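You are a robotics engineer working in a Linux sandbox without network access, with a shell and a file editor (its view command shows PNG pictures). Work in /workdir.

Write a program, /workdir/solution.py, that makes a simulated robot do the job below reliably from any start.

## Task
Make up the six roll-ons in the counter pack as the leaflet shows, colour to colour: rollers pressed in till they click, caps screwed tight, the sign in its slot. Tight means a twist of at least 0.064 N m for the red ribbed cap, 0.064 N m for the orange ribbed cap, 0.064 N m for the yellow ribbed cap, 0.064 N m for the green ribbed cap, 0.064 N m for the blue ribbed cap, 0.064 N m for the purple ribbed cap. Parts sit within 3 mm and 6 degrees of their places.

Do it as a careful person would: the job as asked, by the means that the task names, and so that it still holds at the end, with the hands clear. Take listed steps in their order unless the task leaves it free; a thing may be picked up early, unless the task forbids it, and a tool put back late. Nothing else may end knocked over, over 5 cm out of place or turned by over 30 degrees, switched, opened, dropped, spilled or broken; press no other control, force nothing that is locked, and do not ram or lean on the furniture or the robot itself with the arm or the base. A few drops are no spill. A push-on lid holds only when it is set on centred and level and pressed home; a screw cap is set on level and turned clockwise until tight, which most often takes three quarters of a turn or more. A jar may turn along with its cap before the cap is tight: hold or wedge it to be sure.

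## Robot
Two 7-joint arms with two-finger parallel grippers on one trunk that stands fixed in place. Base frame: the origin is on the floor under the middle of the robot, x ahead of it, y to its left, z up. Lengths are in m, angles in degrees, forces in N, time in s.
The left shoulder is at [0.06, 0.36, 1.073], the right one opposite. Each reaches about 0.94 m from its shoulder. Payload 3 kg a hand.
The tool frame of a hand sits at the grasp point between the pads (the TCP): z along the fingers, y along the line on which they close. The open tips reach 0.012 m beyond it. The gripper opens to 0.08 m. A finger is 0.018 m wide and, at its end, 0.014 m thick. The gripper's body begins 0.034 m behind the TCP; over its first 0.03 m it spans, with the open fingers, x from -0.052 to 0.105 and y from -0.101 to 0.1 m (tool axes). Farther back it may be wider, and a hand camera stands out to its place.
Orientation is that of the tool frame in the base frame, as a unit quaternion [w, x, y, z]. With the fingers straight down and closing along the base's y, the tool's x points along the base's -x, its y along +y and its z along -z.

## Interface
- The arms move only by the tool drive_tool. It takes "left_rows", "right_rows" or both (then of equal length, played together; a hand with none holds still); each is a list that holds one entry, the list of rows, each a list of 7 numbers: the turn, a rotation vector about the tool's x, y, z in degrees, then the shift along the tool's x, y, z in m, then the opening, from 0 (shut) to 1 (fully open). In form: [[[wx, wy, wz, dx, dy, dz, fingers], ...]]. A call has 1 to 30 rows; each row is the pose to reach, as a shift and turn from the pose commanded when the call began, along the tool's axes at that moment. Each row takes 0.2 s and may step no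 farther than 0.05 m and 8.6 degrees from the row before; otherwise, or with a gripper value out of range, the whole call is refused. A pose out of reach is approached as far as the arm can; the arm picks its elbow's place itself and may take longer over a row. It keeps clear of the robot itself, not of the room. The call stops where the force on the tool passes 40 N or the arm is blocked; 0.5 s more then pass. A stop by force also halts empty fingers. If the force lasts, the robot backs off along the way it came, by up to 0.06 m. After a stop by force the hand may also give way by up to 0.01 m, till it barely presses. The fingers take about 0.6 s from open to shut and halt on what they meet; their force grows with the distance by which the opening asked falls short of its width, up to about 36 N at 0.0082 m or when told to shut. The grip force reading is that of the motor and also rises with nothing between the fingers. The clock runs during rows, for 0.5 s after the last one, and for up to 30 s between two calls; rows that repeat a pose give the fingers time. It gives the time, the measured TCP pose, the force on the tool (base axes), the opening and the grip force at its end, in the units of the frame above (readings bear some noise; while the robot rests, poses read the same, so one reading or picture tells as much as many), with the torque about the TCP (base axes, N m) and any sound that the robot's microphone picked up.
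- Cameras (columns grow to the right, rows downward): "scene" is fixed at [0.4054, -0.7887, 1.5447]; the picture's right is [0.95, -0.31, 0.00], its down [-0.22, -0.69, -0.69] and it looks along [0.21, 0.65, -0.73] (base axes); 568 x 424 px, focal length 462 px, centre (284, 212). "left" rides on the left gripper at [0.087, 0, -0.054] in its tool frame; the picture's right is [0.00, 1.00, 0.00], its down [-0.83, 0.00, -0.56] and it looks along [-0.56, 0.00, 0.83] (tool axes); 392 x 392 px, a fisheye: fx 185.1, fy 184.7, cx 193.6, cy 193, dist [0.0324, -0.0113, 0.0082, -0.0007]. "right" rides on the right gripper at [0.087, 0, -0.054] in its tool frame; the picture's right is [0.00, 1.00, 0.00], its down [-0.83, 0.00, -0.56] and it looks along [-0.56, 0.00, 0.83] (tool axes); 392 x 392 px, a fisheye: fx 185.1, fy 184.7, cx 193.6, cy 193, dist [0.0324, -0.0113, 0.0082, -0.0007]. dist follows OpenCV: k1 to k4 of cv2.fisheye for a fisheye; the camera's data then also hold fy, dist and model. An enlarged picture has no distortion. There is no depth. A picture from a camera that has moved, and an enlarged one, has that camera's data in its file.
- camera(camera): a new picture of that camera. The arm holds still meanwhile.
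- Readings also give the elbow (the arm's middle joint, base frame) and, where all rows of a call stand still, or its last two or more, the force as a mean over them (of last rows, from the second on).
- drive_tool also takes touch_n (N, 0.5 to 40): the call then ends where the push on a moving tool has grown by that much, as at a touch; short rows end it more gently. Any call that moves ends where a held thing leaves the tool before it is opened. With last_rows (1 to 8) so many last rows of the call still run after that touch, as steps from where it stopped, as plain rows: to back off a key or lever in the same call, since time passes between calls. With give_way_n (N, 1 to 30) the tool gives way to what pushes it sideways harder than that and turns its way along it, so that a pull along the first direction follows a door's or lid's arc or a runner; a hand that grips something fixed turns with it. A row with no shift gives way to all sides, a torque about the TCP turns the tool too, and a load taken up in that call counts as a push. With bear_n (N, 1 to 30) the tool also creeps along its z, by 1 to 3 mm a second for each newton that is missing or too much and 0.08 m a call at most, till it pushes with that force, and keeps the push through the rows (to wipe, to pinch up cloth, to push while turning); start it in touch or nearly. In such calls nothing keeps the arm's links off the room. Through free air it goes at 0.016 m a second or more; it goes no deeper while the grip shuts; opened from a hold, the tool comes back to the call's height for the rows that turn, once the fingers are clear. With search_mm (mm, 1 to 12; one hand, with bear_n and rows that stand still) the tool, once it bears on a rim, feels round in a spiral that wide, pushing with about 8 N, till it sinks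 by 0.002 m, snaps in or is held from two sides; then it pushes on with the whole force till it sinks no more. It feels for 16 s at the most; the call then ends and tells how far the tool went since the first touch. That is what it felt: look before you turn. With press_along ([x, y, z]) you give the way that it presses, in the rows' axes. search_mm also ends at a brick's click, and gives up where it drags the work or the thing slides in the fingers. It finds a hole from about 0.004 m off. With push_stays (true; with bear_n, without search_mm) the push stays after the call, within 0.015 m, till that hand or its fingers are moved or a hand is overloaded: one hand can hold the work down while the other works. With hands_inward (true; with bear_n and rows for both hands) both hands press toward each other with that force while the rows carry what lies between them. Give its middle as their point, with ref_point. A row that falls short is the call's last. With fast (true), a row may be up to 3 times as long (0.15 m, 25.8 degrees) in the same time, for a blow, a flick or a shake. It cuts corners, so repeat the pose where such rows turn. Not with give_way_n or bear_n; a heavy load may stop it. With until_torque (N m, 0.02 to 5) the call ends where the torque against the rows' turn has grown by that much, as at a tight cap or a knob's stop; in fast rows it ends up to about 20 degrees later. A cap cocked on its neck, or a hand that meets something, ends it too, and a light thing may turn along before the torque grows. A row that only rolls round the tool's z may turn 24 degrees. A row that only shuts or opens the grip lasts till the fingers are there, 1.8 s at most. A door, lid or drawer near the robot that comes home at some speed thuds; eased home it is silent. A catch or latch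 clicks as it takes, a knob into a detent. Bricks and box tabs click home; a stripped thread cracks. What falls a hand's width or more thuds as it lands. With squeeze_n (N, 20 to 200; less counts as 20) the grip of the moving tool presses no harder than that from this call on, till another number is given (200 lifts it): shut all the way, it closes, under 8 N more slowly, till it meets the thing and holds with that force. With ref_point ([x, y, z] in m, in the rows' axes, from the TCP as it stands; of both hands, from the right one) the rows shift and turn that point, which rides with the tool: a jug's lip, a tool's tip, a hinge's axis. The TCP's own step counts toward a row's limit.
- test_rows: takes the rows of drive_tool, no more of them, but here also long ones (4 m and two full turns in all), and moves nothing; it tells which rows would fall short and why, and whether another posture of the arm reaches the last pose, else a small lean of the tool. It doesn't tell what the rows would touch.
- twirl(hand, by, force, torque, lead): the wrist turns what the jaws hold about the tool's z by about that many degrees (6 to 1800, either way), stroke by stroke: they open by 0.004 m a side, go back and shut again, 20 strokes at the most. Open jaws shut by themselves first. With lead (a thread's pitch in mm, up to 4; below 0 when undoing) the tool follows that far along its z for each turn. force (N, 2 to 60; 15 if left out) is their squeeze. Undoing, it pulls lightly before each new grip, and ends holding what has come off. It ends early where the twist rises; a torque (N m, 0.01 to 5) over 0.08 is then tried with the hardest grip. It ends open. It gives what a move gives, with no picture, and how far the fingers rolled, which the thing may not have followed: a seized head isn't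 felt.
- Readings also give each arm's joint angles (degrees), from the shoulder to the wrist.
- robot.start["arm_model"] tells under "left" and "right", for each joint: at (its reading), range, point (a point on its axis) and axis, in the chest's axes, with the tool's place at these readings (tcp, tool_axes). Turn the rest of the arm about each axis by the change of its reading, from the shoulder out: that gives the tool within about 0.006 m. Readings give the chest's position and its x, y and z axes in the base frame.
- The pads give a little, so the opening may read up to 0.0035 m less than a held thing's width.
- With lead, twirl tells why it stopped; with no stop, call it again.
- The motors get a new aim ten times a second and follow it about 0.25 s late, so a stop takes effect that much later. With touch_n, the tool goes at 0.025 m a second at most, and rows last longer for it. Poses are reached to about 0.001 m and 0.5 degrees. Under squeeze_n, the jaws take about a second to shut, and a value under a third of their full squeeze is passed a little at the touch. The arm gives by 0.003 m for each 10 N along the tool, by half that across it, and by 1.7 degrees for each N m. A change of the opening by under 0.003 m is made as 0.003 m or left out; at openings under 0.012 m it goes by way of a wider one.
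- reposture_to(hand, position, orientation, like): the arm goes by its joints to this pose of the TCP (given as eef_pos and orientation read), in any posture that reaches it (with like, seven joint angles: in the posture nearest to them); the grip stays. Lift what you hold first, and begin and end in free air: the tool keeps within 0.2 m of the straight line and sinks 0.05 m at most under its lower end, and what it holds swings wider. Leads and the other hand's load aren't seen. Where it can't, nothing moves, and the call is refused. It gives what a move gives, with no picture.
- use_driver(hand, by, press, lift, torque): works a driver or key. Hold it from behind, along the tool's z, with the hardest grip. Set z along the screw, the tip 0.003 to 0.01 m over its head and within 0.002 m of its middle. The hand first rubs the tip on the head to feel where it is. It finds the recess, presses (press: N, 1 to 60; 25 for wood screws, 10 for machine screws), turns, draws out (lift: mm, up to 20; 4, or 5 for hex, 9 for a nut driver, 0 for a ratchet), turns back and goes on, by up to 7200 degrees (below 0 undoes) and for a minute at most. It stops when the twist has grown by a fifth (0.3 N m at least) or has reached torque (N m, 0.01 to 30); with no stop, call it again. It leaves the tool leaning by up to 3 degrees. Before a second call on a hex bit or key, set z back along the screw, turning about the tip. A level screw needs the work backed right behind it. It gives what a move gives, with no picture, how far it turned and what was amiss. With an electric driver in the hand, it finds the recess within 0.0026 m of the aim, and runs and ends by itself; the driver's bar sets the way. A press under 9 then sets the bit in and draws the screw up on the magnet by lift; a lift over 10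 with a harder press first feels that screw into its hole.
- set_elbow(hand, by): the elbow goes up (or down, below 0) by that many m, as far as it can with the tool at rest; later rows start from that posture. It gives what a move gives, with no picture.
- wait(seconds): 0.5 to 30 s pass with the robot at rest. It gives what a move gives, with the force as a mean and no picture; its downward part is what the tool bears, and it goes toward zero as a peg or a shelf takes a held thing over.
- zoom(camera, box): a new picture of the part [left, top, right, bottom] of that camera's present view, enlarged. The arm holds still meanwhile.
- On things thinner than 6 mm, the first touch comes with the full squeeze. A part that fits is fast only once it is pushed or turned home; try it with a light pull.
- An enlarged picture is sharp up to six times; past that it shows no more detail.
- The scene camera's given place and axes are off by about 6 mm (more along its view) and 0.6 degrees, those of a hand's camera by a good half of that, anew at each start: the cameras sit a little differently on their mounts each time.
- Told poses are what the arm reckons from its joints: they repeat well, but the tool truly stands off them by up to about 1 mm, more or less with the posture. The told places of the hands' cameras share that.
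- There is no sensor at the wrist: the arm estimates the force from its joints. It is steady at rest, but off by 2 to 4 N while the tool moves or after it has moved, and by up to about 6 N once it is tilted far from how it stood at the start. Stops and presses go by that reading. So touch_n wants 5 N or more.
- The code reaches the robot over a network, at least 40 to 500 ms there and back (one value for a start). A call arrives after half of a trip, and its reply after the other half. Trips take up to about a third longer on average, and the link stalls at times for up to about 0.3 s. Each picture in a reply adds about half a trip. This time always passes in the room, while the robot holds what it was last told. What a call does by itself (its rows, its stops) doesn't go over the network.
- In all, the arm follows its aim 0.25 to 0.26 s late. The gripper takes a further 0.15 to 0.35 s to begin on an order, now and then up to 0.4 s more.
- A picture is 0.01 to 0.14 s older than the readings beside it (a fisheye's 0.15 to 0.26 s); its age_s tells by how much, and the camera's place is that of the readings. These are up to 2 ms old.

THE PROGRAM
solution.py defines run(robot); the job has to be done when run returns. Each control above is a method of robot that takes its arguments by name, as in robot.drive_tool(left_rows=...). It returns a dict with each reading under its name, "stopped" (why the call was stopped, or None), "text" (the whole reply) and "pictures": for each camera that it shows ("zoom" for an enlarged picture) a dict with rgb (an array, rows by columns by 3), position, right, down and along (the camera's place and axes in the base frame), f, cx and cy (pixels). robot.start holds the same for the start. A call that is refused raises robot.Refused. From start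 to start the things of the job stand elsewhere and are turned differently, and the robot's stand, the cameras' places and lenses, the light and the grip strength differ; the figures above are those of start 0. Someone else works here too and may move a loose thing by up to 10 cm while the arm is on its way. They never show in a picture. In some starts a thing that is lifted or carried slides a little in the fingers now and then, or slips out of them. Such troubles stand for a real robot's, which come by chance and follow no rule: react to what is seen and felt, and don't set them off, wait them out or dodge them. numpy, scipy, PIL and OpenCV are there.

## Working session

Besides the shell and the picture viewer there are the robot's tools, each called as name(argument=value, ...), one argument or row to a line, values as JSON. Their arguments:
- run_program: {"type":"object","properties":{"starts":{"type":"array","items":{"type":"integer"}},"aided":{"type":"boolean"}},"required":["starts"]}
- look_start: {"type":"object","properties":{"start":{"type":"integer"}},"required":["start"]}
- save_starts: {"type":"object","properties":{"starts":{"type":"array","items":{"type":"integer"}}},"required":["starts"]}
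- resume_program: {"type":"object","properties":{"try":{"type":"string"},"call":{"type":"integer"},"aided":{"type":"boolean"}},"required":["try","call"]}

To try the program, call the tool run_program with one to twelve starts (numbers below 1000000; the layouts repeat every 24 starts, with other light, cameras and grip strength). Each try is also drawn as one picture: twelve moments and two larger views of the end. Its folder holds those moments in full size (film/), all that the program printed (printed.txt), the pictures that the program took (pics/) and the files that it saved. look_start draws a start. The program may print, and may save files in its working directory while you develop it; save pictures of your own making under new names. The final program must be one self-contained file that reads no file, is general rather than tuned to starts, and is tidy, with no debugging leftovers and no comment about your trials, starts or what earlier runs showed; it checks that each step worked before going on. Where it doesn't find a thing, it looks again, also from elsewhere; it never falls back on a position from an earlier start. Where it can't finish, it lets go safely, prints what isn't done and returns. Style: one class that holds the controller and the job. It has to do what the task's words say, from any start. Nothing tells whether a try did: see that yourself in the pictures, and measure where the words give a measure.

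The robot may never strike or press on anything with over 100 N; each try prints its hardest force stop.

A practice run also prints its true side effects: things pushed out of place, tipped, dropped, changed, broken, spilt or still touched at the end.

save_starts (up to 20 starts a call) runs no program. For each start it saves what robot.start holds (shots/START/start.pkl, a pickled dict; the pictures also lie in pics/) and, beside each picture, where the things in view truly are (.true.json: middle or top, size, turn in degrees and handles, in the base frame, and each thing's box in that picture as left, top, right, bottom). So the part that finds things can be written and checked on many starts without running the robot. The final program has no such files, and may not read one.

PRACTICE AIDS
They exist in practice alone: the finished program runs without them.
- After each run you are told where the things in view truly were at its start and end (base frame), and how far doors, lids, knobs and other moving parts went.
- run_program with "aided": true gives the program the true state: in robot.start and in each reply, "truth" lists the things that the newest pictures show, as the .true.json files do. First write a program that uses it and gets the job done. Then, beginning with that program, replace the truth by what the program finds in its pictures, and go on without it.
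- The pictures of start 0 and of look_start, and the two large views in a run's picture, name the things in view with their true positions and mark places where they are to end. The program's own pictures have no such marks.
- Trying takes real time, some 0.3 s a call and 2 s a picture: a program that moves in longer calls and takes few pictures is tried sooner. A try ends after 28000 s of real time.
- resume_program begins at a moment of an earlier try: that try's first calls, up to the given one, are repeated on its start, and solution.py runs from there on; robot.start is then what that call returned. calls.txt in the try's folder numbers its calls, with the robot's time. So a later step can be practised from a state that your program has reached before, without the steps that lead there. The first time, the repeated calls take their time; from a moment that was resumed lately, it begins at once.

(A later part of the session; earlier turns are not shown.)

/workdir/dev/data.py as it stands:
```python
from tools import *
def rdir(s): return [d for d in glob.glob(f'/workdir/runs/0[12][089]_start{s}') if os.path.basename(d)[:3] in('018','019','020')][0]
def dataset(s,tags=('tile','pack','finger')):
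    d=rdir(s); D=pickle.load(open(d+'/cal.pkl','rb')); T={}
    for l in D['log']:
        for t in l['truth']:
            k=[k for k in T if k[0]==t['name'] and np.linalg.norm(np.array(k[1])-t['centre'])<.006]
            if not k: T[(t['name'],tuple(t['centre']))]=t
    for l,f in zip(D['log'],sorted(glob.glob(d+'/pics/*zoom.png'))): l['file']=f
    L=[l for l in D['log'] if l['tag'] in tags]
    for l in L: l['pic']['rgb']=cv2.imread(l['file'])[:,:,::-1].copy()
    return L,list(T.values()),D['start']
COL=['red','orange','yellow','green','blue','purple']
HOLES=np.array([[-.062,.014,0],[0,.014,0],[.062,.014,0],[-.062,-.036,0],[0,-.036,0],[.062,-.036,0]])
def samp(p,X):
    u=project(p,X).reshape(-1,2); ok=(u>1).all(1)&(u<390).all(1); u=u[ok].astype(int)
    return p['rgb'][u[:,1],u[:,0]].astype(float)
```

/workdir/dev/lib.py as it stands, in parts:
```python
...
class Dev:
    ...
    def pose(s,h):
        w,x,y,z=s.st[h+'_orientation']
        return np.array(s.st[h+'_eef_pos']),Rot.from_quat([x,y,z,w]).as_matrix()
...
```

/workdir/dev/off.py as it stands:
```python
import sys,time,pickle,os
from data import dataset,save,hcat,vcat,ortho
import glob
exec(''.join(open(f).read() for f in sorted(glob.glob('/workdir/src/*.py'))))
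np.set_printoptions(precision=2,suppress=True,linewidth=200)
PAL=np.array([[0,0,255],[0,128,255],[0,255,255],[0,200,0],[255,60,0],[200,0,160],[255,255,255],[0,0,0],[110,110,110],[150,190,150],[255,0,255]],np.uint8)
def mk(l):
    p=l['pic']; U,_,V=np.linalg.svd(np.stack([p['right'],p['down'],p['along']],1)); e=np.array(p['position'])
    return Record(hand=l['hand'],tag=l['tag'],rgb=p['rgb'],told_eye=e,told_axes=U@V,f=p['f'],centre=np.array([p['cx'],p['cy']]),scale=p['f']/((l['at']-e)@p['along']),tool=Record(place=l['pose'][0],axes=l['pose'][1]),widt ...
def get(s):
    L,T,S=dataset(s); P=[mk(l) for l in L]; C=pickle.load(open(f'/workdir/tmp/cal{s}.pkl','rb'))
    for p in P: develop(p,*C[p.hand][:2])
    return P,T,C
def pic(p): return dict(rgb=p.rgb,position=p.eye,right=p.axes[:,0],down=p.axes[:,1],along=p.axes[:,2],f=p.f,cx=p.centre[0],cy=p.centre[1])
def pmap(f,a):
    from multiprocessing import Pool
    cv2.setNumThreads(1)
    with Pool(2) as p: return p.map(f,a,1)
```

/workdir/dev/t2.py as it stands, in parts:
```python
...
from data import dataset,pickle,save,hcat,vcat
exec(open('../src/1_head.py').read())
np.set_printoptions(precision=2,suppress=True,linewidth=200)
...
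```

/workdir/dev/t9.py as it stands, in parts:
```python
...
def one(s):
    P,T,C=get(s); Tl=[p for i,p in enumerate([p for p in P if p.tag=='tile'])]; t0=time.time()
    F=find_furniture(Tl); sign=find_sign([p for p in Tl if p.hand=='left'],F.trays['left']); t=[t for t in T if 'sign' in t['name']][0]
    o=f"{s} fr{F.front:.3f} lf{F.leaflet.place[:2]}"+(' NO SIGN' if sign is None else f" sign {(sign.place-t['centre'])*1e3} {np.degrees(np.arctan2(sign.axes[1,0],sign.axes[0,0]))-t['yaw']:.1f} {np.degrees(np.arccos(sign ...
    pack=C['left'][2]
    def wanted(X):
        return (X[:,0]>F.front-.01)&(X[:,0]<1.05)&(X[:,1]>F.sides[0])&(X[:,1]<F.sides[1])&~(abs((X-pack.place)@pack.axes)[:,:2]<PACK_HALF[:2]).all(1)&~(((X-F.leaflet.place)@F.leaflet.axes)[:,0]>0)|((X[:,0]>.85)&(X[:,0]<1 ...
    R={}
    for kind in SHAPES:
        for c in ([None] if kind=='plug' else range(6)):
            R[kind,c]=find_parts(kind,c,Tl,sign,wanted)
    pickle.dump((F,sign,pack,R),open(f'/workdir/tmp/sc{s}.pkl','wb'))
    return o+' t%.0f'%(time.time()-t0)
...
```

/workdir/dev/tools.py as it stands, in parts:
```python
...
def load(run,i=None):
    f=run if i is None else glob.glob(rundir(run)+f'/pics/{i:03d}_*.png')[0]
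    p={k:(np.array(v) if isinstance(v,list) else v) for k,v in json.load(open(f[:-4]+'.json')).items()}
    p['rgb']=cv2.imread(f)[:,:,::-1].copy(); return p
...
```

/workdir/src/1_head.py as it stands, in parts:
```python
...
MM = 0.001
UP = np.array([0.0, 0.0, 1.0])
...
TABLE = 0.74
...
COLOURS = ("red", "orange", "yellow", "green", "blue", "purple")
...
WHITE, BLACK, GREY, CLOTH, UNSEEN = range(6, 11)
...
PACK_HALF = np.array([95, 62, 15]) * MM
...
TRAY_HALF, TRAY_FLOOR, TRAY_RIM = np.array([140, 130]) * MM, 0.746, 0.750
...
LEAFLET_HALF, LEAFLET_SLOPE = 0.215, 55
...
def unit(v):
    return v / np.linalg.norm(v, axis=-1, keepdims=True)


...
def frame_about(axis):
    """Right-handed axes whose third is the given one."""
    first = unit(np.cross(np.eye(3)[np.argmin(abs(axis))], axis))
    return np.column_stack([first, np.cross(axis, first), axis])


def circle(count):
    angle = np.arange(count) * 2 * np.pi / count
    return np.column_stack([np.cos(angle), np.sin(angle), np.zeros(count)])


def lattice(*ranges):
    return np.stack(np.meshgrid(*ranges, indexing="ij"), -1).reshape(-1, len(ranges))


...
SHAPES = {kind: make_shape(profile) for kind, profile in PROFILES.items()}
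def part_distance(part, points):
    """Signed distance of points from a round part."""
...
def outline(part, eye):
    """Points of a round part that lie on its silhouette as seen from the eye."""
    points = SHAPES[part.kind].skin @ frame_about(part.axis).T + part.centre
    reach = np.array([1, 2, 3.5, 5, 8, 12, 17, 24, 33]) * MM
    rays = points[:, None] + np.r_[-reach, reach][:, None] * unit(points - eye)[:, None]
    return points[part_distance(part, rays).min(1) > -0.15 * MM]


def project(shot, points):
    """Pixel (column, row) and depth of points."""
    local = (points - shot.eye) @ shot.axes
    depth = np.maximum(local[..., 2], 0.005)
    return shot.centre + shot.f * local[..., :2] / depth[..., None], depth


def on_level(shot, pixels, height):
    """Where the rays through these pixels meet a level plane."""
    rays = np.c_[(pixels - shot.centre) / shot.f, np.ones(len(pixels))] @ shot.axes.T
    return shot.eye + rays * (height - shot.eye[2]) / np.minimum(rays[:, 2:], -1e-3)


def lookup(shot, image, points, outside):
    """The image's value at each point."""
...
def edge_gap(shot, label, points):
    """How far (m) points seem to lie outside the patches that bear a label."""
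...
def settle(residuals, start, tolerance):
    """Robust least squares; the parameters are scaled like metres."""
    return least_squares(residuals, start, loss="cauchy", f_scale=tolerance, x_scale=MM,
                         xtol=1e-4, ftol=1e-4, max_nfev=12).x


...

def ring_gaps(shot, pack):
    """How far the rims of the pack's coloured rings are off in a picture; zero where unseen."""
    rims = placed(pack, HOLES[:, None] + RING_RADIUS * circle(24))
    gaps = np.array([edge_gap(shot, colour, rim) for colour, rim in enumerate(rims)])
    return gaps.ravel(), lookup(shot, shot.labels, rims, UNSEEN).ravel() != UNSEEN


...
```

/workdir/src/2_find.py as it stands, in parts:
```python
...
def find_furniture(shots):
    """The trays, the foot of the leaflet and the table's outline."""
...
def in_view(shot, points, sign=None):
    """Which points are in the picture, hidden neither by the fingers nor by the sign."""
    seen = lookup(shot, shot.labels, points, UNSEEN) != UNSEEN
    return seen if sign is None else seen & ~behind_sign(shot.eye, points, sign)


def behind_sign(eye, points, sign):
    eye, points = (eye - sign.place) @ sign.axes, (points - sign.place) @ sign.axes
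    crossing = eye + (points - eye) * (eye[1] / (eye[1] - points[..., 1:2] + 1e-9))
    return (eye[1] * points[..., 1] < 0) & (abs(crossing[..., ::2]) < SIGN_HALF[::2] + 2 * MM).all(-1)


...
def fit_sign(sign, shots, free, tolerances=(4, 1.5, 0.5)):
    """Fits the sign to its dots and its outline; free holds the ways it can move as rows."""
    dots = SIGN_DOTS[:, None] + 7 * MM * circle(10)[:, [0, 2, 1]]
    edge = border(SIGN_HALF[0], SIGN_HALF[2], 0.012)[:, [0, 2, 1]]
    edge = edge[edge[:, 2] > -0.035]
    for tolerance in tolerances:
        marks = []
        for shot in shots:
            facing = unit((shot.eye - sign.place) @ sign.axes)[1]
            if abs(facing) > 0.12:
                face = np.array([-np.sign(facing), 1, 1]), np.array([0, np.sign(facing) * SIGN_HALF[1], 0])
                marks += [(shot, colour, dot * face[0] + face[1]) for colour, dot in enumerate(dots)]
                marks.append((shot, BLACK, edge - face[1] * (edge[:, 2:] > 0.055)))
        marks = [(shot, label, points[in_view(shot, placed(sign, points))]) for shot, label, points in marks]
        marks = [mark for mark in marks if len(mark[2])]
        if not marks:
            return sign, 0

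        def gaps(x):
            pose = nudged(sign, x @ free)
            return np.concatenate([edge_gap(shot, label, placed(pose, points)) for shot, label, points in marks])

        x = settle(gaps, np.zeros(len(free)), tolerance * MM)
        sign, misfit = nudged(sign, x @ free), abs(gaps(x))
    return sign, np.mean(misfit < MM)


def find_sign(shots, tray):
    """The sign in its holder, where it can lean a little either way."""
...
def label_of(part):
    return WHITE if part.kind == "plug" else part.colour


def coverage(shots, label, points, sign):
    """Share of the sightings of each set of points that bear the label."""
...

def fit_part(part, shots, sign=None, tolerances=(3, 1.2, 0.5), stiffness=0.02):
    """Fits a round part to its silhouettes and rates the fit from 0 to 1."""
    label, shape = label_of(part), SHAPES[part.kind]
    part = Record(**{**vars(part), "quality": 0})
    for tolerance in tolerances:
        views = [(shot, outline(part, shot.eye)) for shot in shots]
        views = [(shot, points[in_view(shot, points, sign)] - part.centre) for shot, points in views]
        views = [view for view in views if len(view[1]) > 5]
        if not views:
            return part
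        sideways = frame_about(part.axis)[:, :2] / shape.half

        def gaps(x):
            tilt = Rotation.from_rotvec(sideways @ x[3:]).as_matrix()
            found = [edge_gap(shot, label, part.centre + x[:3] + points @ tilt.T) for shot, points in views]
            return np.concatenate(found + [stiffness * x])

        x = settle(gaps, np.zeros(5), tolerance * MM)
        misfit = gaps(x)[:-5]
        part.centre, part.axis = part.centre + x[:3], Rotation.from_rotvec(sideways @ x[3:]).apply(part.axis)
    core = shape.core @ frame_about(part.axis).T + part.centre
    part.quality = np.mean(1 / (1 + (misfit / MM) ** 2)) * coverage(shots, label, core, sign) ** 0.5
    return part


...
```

View /workdir/start0/pics/000_scene.png

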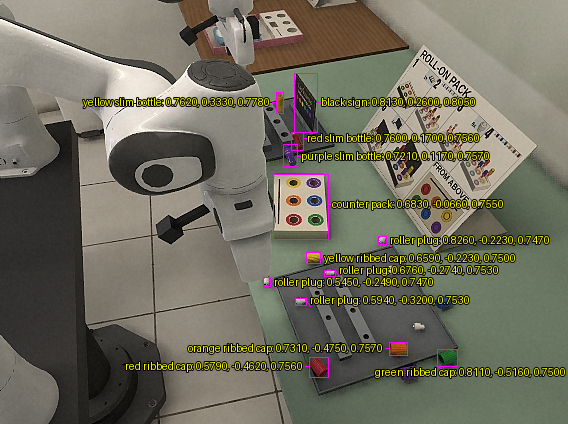

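```bash
cd /workdir/dev; cat tools.py | head -30; cat > t11.py <<'E'
from off import *
rows=[]
for s in eval(sys.argv[1]):
    P,T,C=get(s); Tl=[p for p in P if p.tag=='tile' and p.hand=='right']
    for t in [t for t in T if 'plug' in t['name']][:int(sys.argv[2])]:
        c=np.array(t['centre']); ims=[]
        for p in Tl:
            u,d=project(p,c)
            w=int(p.f*.022/d)
            if (u>w).all() and (u<392-w).all():
                u=u.astype(int); a=p.rgb[u[1]-w:u[1]+w,u[0]-w:u[0]+w,::-1]; b=PAL[p.labels[u[1]-w:u[1]+w,u[0]-w:u[0]+w]]
                ims.append(np.hstack([cv2.resize(a,(130,130),interpolation=cv2.INTER_CUBIC),cv2.resize(b,(130,130),interpolation=cv2.INTER_NEAREST)]))
        while len(ims)<5: ims.append(np.zeros((130,260,3),np.uint8))
        rows.append(np.hstack(ims[:5]))
cv2.imwrite('/workdir/tmp/a.png',np.vstack(rows))
E
export OMP_NUM_THREADS=1 OPENBLAS_NUM_THREADS=1; python3 t11.py '[0,3,5,9]' 2
```

```text
from lib import *
import glob,os
def rundir(run): return sorted(glob.glob('/workdir/runs/*'))[-1] if run=='last' else sorted(glob.glob(f'/workdir/runs/{int(run):03d}_*'))[0]
def load(run,i=None):
    f=run if i is None else glob.glob(rundir(run)+f'/pics/{i:03d}_*.png')[0]
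    p={k:(np.array(v) if isinstance(v,list) else v) for k,v in json.load(open(f[:-4]+'.json')).items()}
    p['rgb']=cv2.imread(f)[:,:,::-1].copy(); return p
def ortho(p,c,ex,ey,hw,hh,res,grid=None):
    a=np.arange(-hw,hw,res); b=np.arange(-hh,hh,res)
    X=np.array(c)+a[None,:,None]*np.array(ex)+b[:,None,None]*np.array(ey)
    uv=project(p,X).astype(np.float32)-.5
    im=cv2.remap(p['rgb'],uv[...,0],uv[...,1],cv2.INTER_CUBIC)[:,:,::-1].copy()
    if grid:
        for k in range(-int(hw/grid),int(hw/grid)+1):
            x=int(round((k*grid+hw)/res)); 
            if x<im.shape[1]: im[:,x]=im[:,x]*.6+np.array([255,255,0])*.4
            cv2.putText(im,'%g'%round(k*grid*1000,1),(x+1,10),0,.33,(255,0,255),1)
        for k in range(-int(hh/grid),int(hh/grid)+1):
            y=int(round((k*grid+hh)/res)); 
            if y<im.shape[0]: im[y]=im[y]*.6+np.array([255,255,0])*.4
            cv2.putText(im,'%g'%round(k*grid*1000,1),(1,y-1),0,.33,(255,0,255),1)
    return im
def hcat(ims):
    H=max(i.shape[0] for i in ims); return np.hstack([np.pad(i,((0,H-i.shape[0]),(0,4),(0,0))) for i in ims])
def vcat(ims):
    W=max(i.shape[1] for i in ims); return np.vstack([np.pad(i,((0,4),(0,W-i.shape[1]),(0,0))) for i in ims])
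def save(im,n='a'): cv2.imwrite(f'/workdir/tmp/{n}.png',im)
```

View /workdir/tmp/a.png

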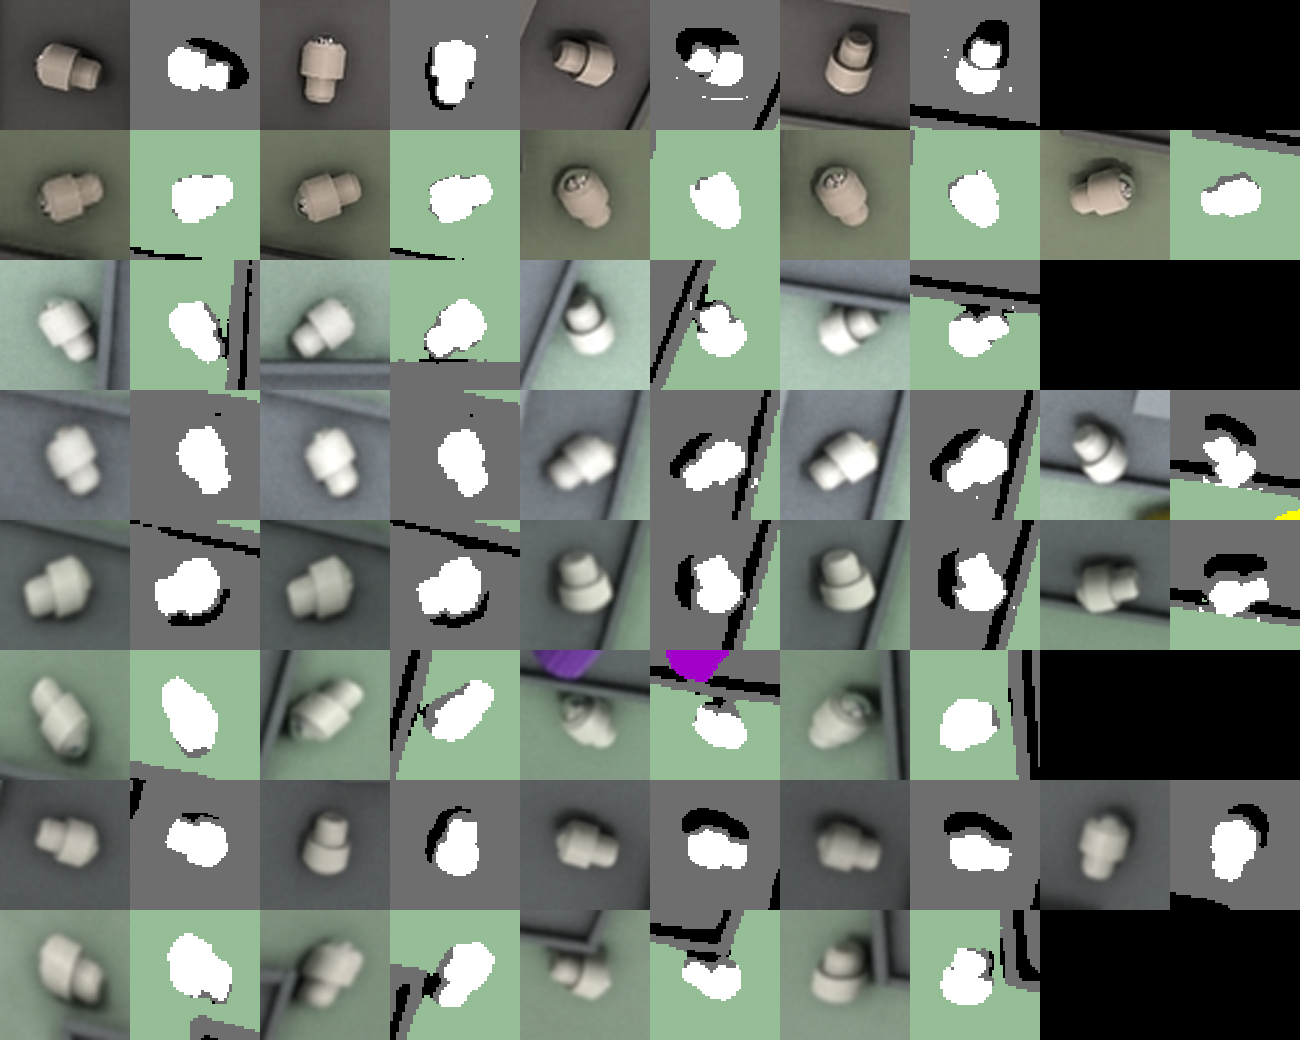

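```bash
cd /workdir/dev; cat > t12.py <<'E'
from off import *
from collections import Counter
K={k:Counter() for k in SHAPES}
for s in range(24):
    L,T,S=dataset(s,())
    for t in T:
        for k in K:
            if k in t['name']: K[k][(int(round(t['centre'][2]*1e3)),int(t['tilt']))]+=1
for k in K: print(k,sorted(K[k].items()))
print(T[0]); print([t for t in T if 'plug' in t['name']][0])
E
python3 t12.py
```

```text
bottle [((750, 90), 17), ((756, 78), 1), ((756, 90), 11), ((757, 75), 1), ((757, 76), 2), ((765, 71), 1), ((766, 70), 1), ((772, 0), 27), ((777, 32), 1), ((778, 0), 74), ((778, 27), 1), ((778, 30), 1), ((782, 0), 6)]
plug [((747, 90), 43), ((749, 133), 1), ((753, 90), 55)]
cap [((750, 90), 22), ((751, 90), 8), ((756, 90), 11), ((757, 90), 55)]
{'name': 'counter pack', 'centre': [0.73, 0.037, 0.755], 'size': [0.19, 0.124, 0.03], 'yaw': -2.0, 'tilt': 0, 'foot_top_z': [0.74, 0.77]}
{'name': 'roller plug', 'centre': [0.74, -0.08, 0.747], 'size': [0.014, 0.014, 0.021], 'yaw': 1.0, 'tilt': 90, 'foot_top_z': [0.74, 0.754]}
```

```bash
cd /workdir/dev; cat > t13.py <<'E'
from off import *
rows=[]
for s in eval(sys.argv[1]):
    P,T,C=get(s); Tl=[p for p in P if p.tag=='tile' and p.hand=='right']
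    F,sign,pack,R=pickle.load(open(f'/workdir/tmp/sc{s}.pkl','rb'))
    for c in range(6):
        cap=R['cap',c][0]; ims=[]
        for e in (1,-1):
            end=cap.centre+e*cap.axis*.014
            v=sorted([(unit(p.eye-end)@cap.axis*e,i) for i,p in enumerate(Tl) if (abs(project(p,end)[0]-196)<170).all()])[::-1]
            for f,i in v[:1]:
                p=Tl[i]; u,d=project(p,end); w=int(p.f*.02/d); u=u.astype(int)
                a=cv2.resize(np.pad(p.rgb,((50,50),(50,50),(0,0)))[u[1]+50-w:u[1]+50+w,u[0]+50-w:u[0]+50+w,::-1],(108,108),interpolation=cv2.INTER_CUBIC); cv2.putText(a,'%.2f'%f,(2,10),0,.35,(255,255,255)); ims.append(a)
        while len(ims)<2: ims.append(np.zeros((108,108,3),np.uint8))
        rows.append(np.hstack(ims))
cv2.imwrite('/workdir/tmp/a.png',np.vstack([np.hstack(rows[i:i+6]) for i in range(0,len(rows),6)]))
E
python3 t13.py 'range(7)'
```

```text
(no output)
```

View /workdir/tmp/a.png

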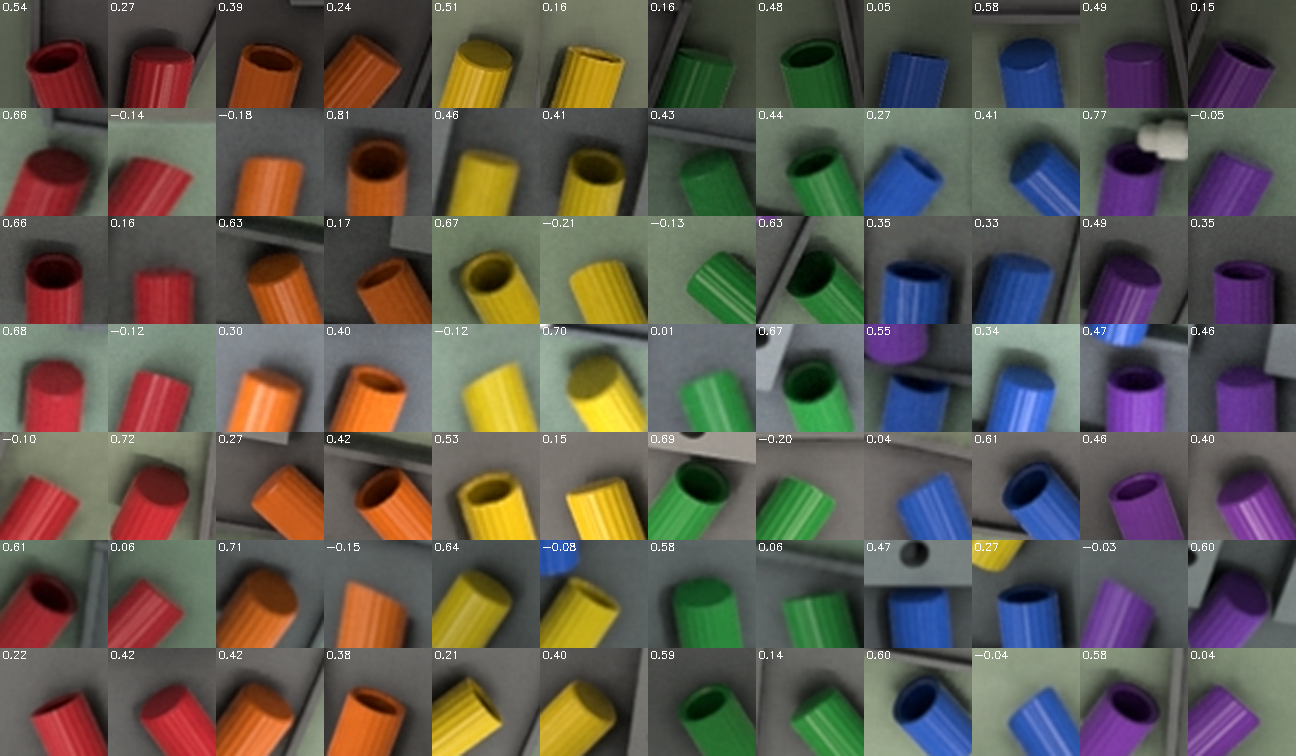

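```bash
cd /workdir; python3 - <<'E'
s=open('src/2_find.py').read()
i=s.index('def fit_part(')
s=s[:i]+'''def fit_part(part, shots, sign=None, free=None, tolerances=(3, 1.2, 0.5)):
    """Fits a round part to its silhouettes and rates the fit from 0 to 1.

    The rows of free are the shifts and turns that it may make; left out, it may make any.
    """
    label, shape = label_of(part), SHAPES[part.kind]
    part, free = Record(**{**vars(part), "quality": 0}), np.eye(6) if free is None else free
    for tolerance in tolerances:
        views = [(shot, outline(part, shot.eye)) for shot in shots]
        views = [(shot, points[in_view(shot, points, sign)] - part.centre) for shot, points in views]
        views = [view for view in views if len(view[1]) > 5]
        if not views:
            return part

        def motion(x):
            return (x @ free)[:3], Rotation.from_rotvec((x @ free)[3:] / shape.half).as_matrix()

        def gaps(x):
            shift, tilt = motion(x)
            found = [edge_gap(shot, label, part.centre + shift + points @ tilt.T) for shot, points in views]
            return np.concatenate(found + [0.02 * x, [(x @ free)[3:] @ part.axis]])

        x = settle(gaps, np.zeros(len(free)), tolerance * MM)
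        misfit = gaps(x)[:-len(free) - 1]
        part.centre, part.axis = part.centre + motion(x)[0], motion(x)[1] @ part.axis
    core = shape.core @ frame_about(part.axis).T + part.centre
    part.quality = np.mean(1 / (1 + (misfit / MM) ** 2)) * coverage(shots, label, core, sign) ** 0.5
    return part


def flipped(part):
    return Record(**{**vars(part), "axis": -part.axis})


def at_rest(part, room):
    """The part lying or standing, whichever is nearer, on the table or tray beneath it."""
    on_tray = any((abs(local(tray, part.centre))[:2] < TRAY_HALF).all() for tray in room.trays.values())
    upright, shape = abs(part.axis[2]) > 0.8, SHAPES[part.kind]
    axis = unit(part.axis * (UP if upright else 1 - UP))
    height = (TRAY_FLOOR if on_tray else TABLE) + (shape.half if upright else shape.radius)
    return Record(**{**vars(part), "centre": np.r_[part.centre[:2], height], "axis": axis})


def closed_end(cap, shots):
    """Positive if the cap's axis points to its closed end: the open one is darker than its rim."""
    vote, steps = 0, np.linspace(-10, 10, 41)
    for shot in shots:
        way = np.sign((shot.eye - cap.centre) @ cap.axis)
        end = cap.centre + way * SHAPES["cap"].half * cap.axis
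        facing = way * unit(shot.eye - end) @ cap.axis
        line = end + steps[:, None] * MM * unit(np.cross(shot.eye - end, cap.axis))
        if facing > 0.3 and np.isin(lookup(shot, shot.labels, line, UNSEEN), (cap.colour, BLACK)).mean() > 0.8:
            light = lookup(shot, shot.rgb.max(2), line, 0)
            rim = min(light[steps < -7].max(), light[steps > 7].max()) + 1.0
            vote += way * facing * np.clip(np.median(light[abs(steps) < 4]) / rim - 0.72, -0.2, 0.2)
    return vote


def showing(shots, point):
    return [shot for shot in shots if in_view(shot, point[None])[0]]


def find_near(kind, colour, point, shots, room):
    """The best pose of a loose part near a point, from a wide choice of attitudes."""
    part, shape, shots = Record(kind=kind, colour=colour), SHAPES[kind], showing(shots, point)
    axes = np.vstack([UP] + [unit(circle(count) + rise * UP) for count, rise in ((6, 1.7), (12, 0.45), (16, 0))])
    cores = np.array([shape.core[::2] @ frame_about(axis).T for axis in axes])
    for step in shape.half / np.array([2, 3, 6]):
        shifts = step * lattice(*[(-1, 0, 1)] * 3)
        points = point + shifts[:, None, None] + cores
        scores = coverage(shots, label_of(part), points, room.sign) + np.zeros(points.shape[:2])
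        scores -= 50 * np.maximum(TABLE + MM - points[..., 2].min(-1), 0)
        shift, attitude = np.unravel_index(scores.argmax(), scores.shape)
        point = point + shifts[shift]
    part.centre, part.axis, part.quality = point, axes[attitude], 0
    if scores.max() < 0.45:
        return part
    starts = [part] if kind == "cap" else [part, flipped(part)]
    loose = best([fit_part(start, shots, room.sign) for start in starts])
    starts = [loose] if kind == "cap" else [loose, flipped(loose)]
    if kind == "plug":
        starts += [Record(**{**vars(loose), "axis": axis}) for axis in circle(4)]
    resting = best([fit_part(at_rest(start, room), shots, room.sign, np.eye(6)[[0, 1, 5]]) for start in starts])
    part = resting if resting.quality > (0.65 if kind == "plug" else 0.85) * loose.quality else loose
    part.vote = closed_end(part, shots) if kind == "cap" else 1
    return part if part.vote >= 0 else flipped(part)


def best(fits):
    return max(fits, key=lambda fit: fit.quality)


def on_table(points, room):
    """Which points lie over the table, but neither on the pack nor on the leaflet."""
    leaflet, pack = local(room.leaflet, points), local(room.pack, points)
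    return ((points[:, 0] > room.front - 0.01) & (points[:, 0] < 1.05)
            & (points[:, 1] > room.sides[0]) & (points[:, 1] < room.sides[1])
            & ((leaflet[:, 0] < 0) | (abs(leaflet[:, 1]) > LEAFLET_HALF + 0.005))
            & (abs(pack[:, :2]) > PACK_HALF[:2]).any(1))


def find_parts(kind, colour, shots, room):
    """All that may be loose parts of a kind and colour."""
    label = label_of(Record(kind=kind, colour=colour))
    seeds = []
    for shot in shots:
        _, _, stats, middles = cv2.connectedComponentsWithStats((shot.labels == label).astype(np.uint8))
        area = stats[1:, cv2.CC_STAT_AREA] / (shot.scale * MM) ** 2
        middles = middles[1:][(area > 50) & (area < (700 if kind == "plug" else 3000))] + 0.5
        seeds += [on_level(shot, middles, height) for height in (0.749, 0.757, 0.766, 0.778)]
    seeds = np.vstack(seeds)
    seeds = seeds[on_table(seeds, room)]
    scores = coverage(shots, label, seeds[:, None] + circle(5) * SHAPES[kind].radius / 2, room.sign)
    parts = []
    for _ in range(16 if kind == "plug" else 5):
        if not len(seeds) or scores.max() < 0.45:
            break
        seed = seeds[scores.argmax()]
        part = find_near(kind, colour, seed, shots, room)
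        scores[np.linalg.norm(seeds - seed, axis=1) < 0.012] = 0
        if part.quality > 0.3 and on_table(part.centre[None], room)[0]:
            scores[part_distance(part, seeds) < 3 * MM] = 0
            parts.append(part)
    return parts


def find_loose(shots, room, wanted):
    """The likeliest loose parts, as many of each (kind, colour) as are wanted, no two in one place."""
    wanted, found = list(wanted), []
    candidates = [part for name in set(wanted) for part in find_parts(*name, shots, room)]
    for part in sorted(candidates, key=lambda part: -part.quality - 0.2 * (part.kind == "bottle")):
        if (part.kind, part.colour) in wanted and all(part_distance(other, part.centre) > 3 * MM for other in found):
            wanted.remove((part.kind, part.colour))
            found.append(part)
    return found
'''
s=s.replace("eye, points = (eye - sign.place) @ sign.axes, (points - sign.place) @ sign.axes","eye, points = local(sign, eye), local(sign, points)").replace("unit((shot.eye - sign.place) @ sign.axes)[1]","unit(local(sign, shot.eye))[1]")
open('src/2_find.py','w').write(s)
s=open('src/1_head.py').read()
s=s.replace('''def ring_gaps(''','''def local(pose, points):
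    return (points - pose.place) @ pose.axes


def ring_gaps(''')
s=s.replace("local = (points - shot.eye) @ shot.axes\n    depth = np.maximum(local[..., 2], 0.005)\n    return shot.centre + shot.f * local[..., :2]","seen = (points - shot.eye) @ shot.axes\n    depth = np.maximum(seen[..., 2], 0.005)\n    return shot.centre + shot.f * seen[..., :2]")
open('src/1_head.py','w').write(s)
E
cd dev; cat > t9.py <<'E'
from off import *
def one(s):
    P,T,C=get(s); Tl=[p for i,p in enumerate([p for p in P if p.tag=='tile']) if i%6]; t0=time.time()
    Tl=[p for p in P if p.tag=='tile']
    room=find_furniture(Tl); room.sign=find_sign([p for p in Tl if p.hand=='left'],room.trays['left']); room.pack=C['left'][2]
    want=[('plug',None)]*8+[(k,c) for k in('bottle','cap') for c in range(6)]
    room.parts=find_loose(Tl,room,want)
    pickle.dump(room,open(f'/workdir/tmp/sc{s}.pkl','wb'))
    return '%.0f'%(time.time()-t0)
print(' '.join(pmap(one,eval(sys.argv[1]))))
E
cat > t10.py <<'E'
from off import *
np.set_printoptions(precision=1)
E={k:[] for k in SHAPES}
for s in eval(sys.argv[1]):
    room=pickle.load(open(f'/workdir/tmp/sc{s}.pkl','rb')); L,T,S=dataset(s,()); o=f'{s}:'
    for k in SHAPES:
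        ps=[p for p in room.parts if p.kind==k]; o+=' '+k[0]+','.join('%d'%(p.quality*100) for p in ps)
        if k=='cap': o+=' v%.2f'%min(abs(p.vote) for p in ps)
        for t in [t for t in T if k in t['name']]:
            q=[p for p in ps if k=='plug' or COLOURS[p.colour] in t['name']]
            if not q: o+='!none'; continue
            p=min(q,key=lambda p:np.linalg.norm(p.centre-t['centre']))
            e=(p.centre-t['centre'])*1e3; dt=np.degrees(np.arccos(p.axis[2]))-t['tilt']; E[k].append([*e,e@p.axis,dt])
            if np.linalg.norm(e)>3.5 or abs(dt)>12: o+=f'!{e}{dt:.0f}'
    print(o)
for k in E: print(k,np.median(E[k],0),np.median(np.abs(E[k]),0))
E
export OMP_NUM_THREADS=1 OPENBLAS_NUM_THREADS=1; python3 t9.py 'range(24)' && python3 t10.py 'range(24)'
```

```text
18 18 16 17 20 21 17 16 17 19 18 21 19 20 17 18 19 21 18 17 19 15 16 20
0: b80,74,64,63,54,51 p64,62,61,60,59,59 c89,81,77,72,71,65 v0.12
1: b72,68,60,59,55,45 p53,50,50,49,48,43 c84,81,72,71,66,62 v0.08
2: b79,65,57,53,50,37![-0.5  0.5  0. ]180 p55,54,51,51,49,43,43 c79,73,73,72,65,63 v0.00
3: b78,70,64,59,41,35![ 0.3  0.2 -4. ]0 p58,57,53,53,52,50 c77,76,76,70,67,53 v0.17
4: b81,79,78,72,43,42![ 1.6 -0.9  4.3]17 p70,66,65,52,50,42 c87,83,78,75,75,65 v0.01
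5: b77,71,60,53,50,50 p65,62,47,38,37,36 c82,76,75,68,58,51 v0.12
6: b79,71,68,63,47,42![-1.1  1.8 -3. ]4![ 1.1 -0.2  0. ]180 p65,61,60,59,57,55 c88,84,81,76,70,64 v0.08
7: b70,67,66,52,50,50 p59,57,56,54,52,48 c79,75,73,71,63,55 v0.03
8: b77,69,59,52,50,49![-0.3  1.4  0. ]180 p60,53,53,40,39,33 c78,72,70,70,59,51 v0.08
9: b83,75,58,56,54,42 p78,65,53,51,48,43 c78,71,70,60,59,59 v0.04
10: b77,75,73,59,53,33 p62,62,62,58,57,56 c81,79,74,73,72,68 v0.06
11: b79,78,76,71,44,40 p54,52,49,49,46,44 c74,73,68,64,63,56 v0.00
12: b78,71,68,57,49,41 p60,56,42,41,38,34,33 c85,78,70,59,52,48 v0.04
13: b78,71,68,61,56,31![-1.7  1.1  2.9]-2 p61,58,51,45,43,42![-2.1 -2.  -1.2]-56![-1.5 -1.6  3.4]90![-2.8  2.3  1.8]-41![ 0.4 -1.9  1.4]47 c71,70,69,66,64,61 v0.11
14: b63,61,58,53,39,37 p59,56,50,44,41,37 c84,84,69,69,65,42 v0.00![ 0.1  1.  -3.8]1
15: b78,69,66,60,57,42![ 213.9 -738.5  -32. ]148 p68,63,56,49,47,46 c81,75,74,70,67,45 v0.13
16: b85,67,65,56,53,50![-0.1  1.8 -3.2]3![-0.3  1.6 -3.2]-5 p41,38,35,34,34,33![1.4 1.7 3.4]-90![ 0.8 -0.3  3.4]-90 c55,53,52,49,46,44 v0.00![ 0.7 -1.5  4.2]4![ 0.7 -1.6  3.9]8
17: b83,71,69,58,57,44 p56,44,40,39,39,36 c80,75,65,62,60,59 v0.24
18: b72,69,67,61,40,35 p68,66,65,64,60,53,47 c82,80,79,76,74,72 v0.07
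19: b78,66,66,55,50,43![-0.3 -0.6 -4. ]0 p75,57,50,50,48,45 c81,69,69,63,62,48 v0.07
20: b81,72,68,63,52,49 p65,65,64,62,60,57 c86,82,81,79,78,73 v0.03
21: b81,78,75,73,53,49 p65,63,61,60,57,57 c89,85,81,79,77,67 v0.01
22: b80,73,72,56,54!none p66,62,51,47,45,44 c83,77,75,73,73,68 v0.12
23: b71,70,68,60,54,51![-0.6 -1.3 -3.3]3 p64,53,43,42,42,41 c81,78,72,71,69,54 v0.16
bottle [0.1 0.1 0.  0.  nan] [0.4 0.6 0.  0.  nan]
plug [ 0.2  0.   0.2 -0.8  0. ] [0.7 0.7 0.2 0.9 0. ]
cap [ 0.2 -0.2 -0.5 -0.4  0. ] [0.6 0.6 0.5 0.6 0. ]/workdir/dev/t10.py:13: RuntimeWarning: invalid value encountered in arccos
  e=(p.centre-t['centre'])*1e3; dt=np.degrees(np.arccos(p.axis[2]))-t['tilt']; E[k].append([*e,e@p.axis,dt])
```

```bash
cd /workdir/dev; cat > t11.py <<'E'
from off import *
rows=[]
for s in eval(sys.argv[1]):
    P,T,C=get(s); Tl=[p for p in P if p.tag=='tile' and p.hand=='left']; room=pickle.load(open(f'/workdir/tmp/sc{s}.pkl','rb'))
    for t in [t for t in T if 'bottle' in t['name']]:
        c=np.array(t['centre']); ims=[]
        q=[p for p in room.parts if p.kind=='bottle' and np.linalg.norm(p.centre-c)<.01]
        if q and q[0].quality>.34: continue
        print(s,t, [(p.centre,p.quality) for p in room.parts if p.kind=='bottle' and COLOURS[p.colour] in t['name']])
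        for p in Tl:
            u,d=project(p,c)
            w=int(p.f*.05/d)
            if (u>20).all() and (u<372).all():
                u=u.astype(int)+100; a=np.pad(p.rgb,((100,100),(100,100),(0,0)))[u[1]-w:u[1]+w,u[0]-w:u[0]+w,::-1]; b=PAL[np.pad(p.labels,100)[u[1]-w:u[1]+w,u[0]-w:u[0]+w]]
                ims.append(np.vstack([cv2.resize(a,(150,150),interpolation=cv2.INTER_CUBIC),cv2.resize(b,(150,150),interpolation=cv2.INTER_NEAREST)]))
        while len(ims)<8: ims.append(np.zeros((300,150,3),np.uint8))
        rows.append(np.hstack(ims[:8]))
cv2.imwrite('/workdir/tmp/a.png',np.vstack(rows))
E
python3 t11.py '[15,22,13,10]'
```

```text
15 {'name': 'purple slim bottle', 'centre': [0.701, 0.58, 0.772], 'size': [0.02, 0.02, 0.064], 'yaw': -150.0, 'tilt': 0, 'foot_top_z': [0.74, 0.804]} [(array([ 0.91, -0.16,  0.74]), np.float64(0.4220538774800243))]
22 {'name': 'purple slim bottle', 'centre': [0.852, 0.292, 0.772], 'size': [0.02, 0.02, 0.064], 'yaw': 83.0, 'tilt': 0, 'foot_top_z': [0.74, 0.804]} []
13 {'name': 'red slim bottle', 'centre': [0.755, 0.107, 0.75], 'size': [0.02, 0.02, 0.064], 'yaw': 178.0, 'tilt': 90, 'foot_top_z': [0.738, 0.762]} [(array([0.76, 0.1 , 0.75]), np.float64(0.3163193227312218))]
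10 {'name': 'purple slim bottle', 'centre': [0.595, 0.318, 0.772], 'size': [0.02, 0.02, 0.064], 'yaw': -178.0, 'tilt': 0, 'foot_top_z': [0.74, 0.804]} [(array([0.6 , 0.32, 0.77]), np.float64(0.3373737929281922))]
```

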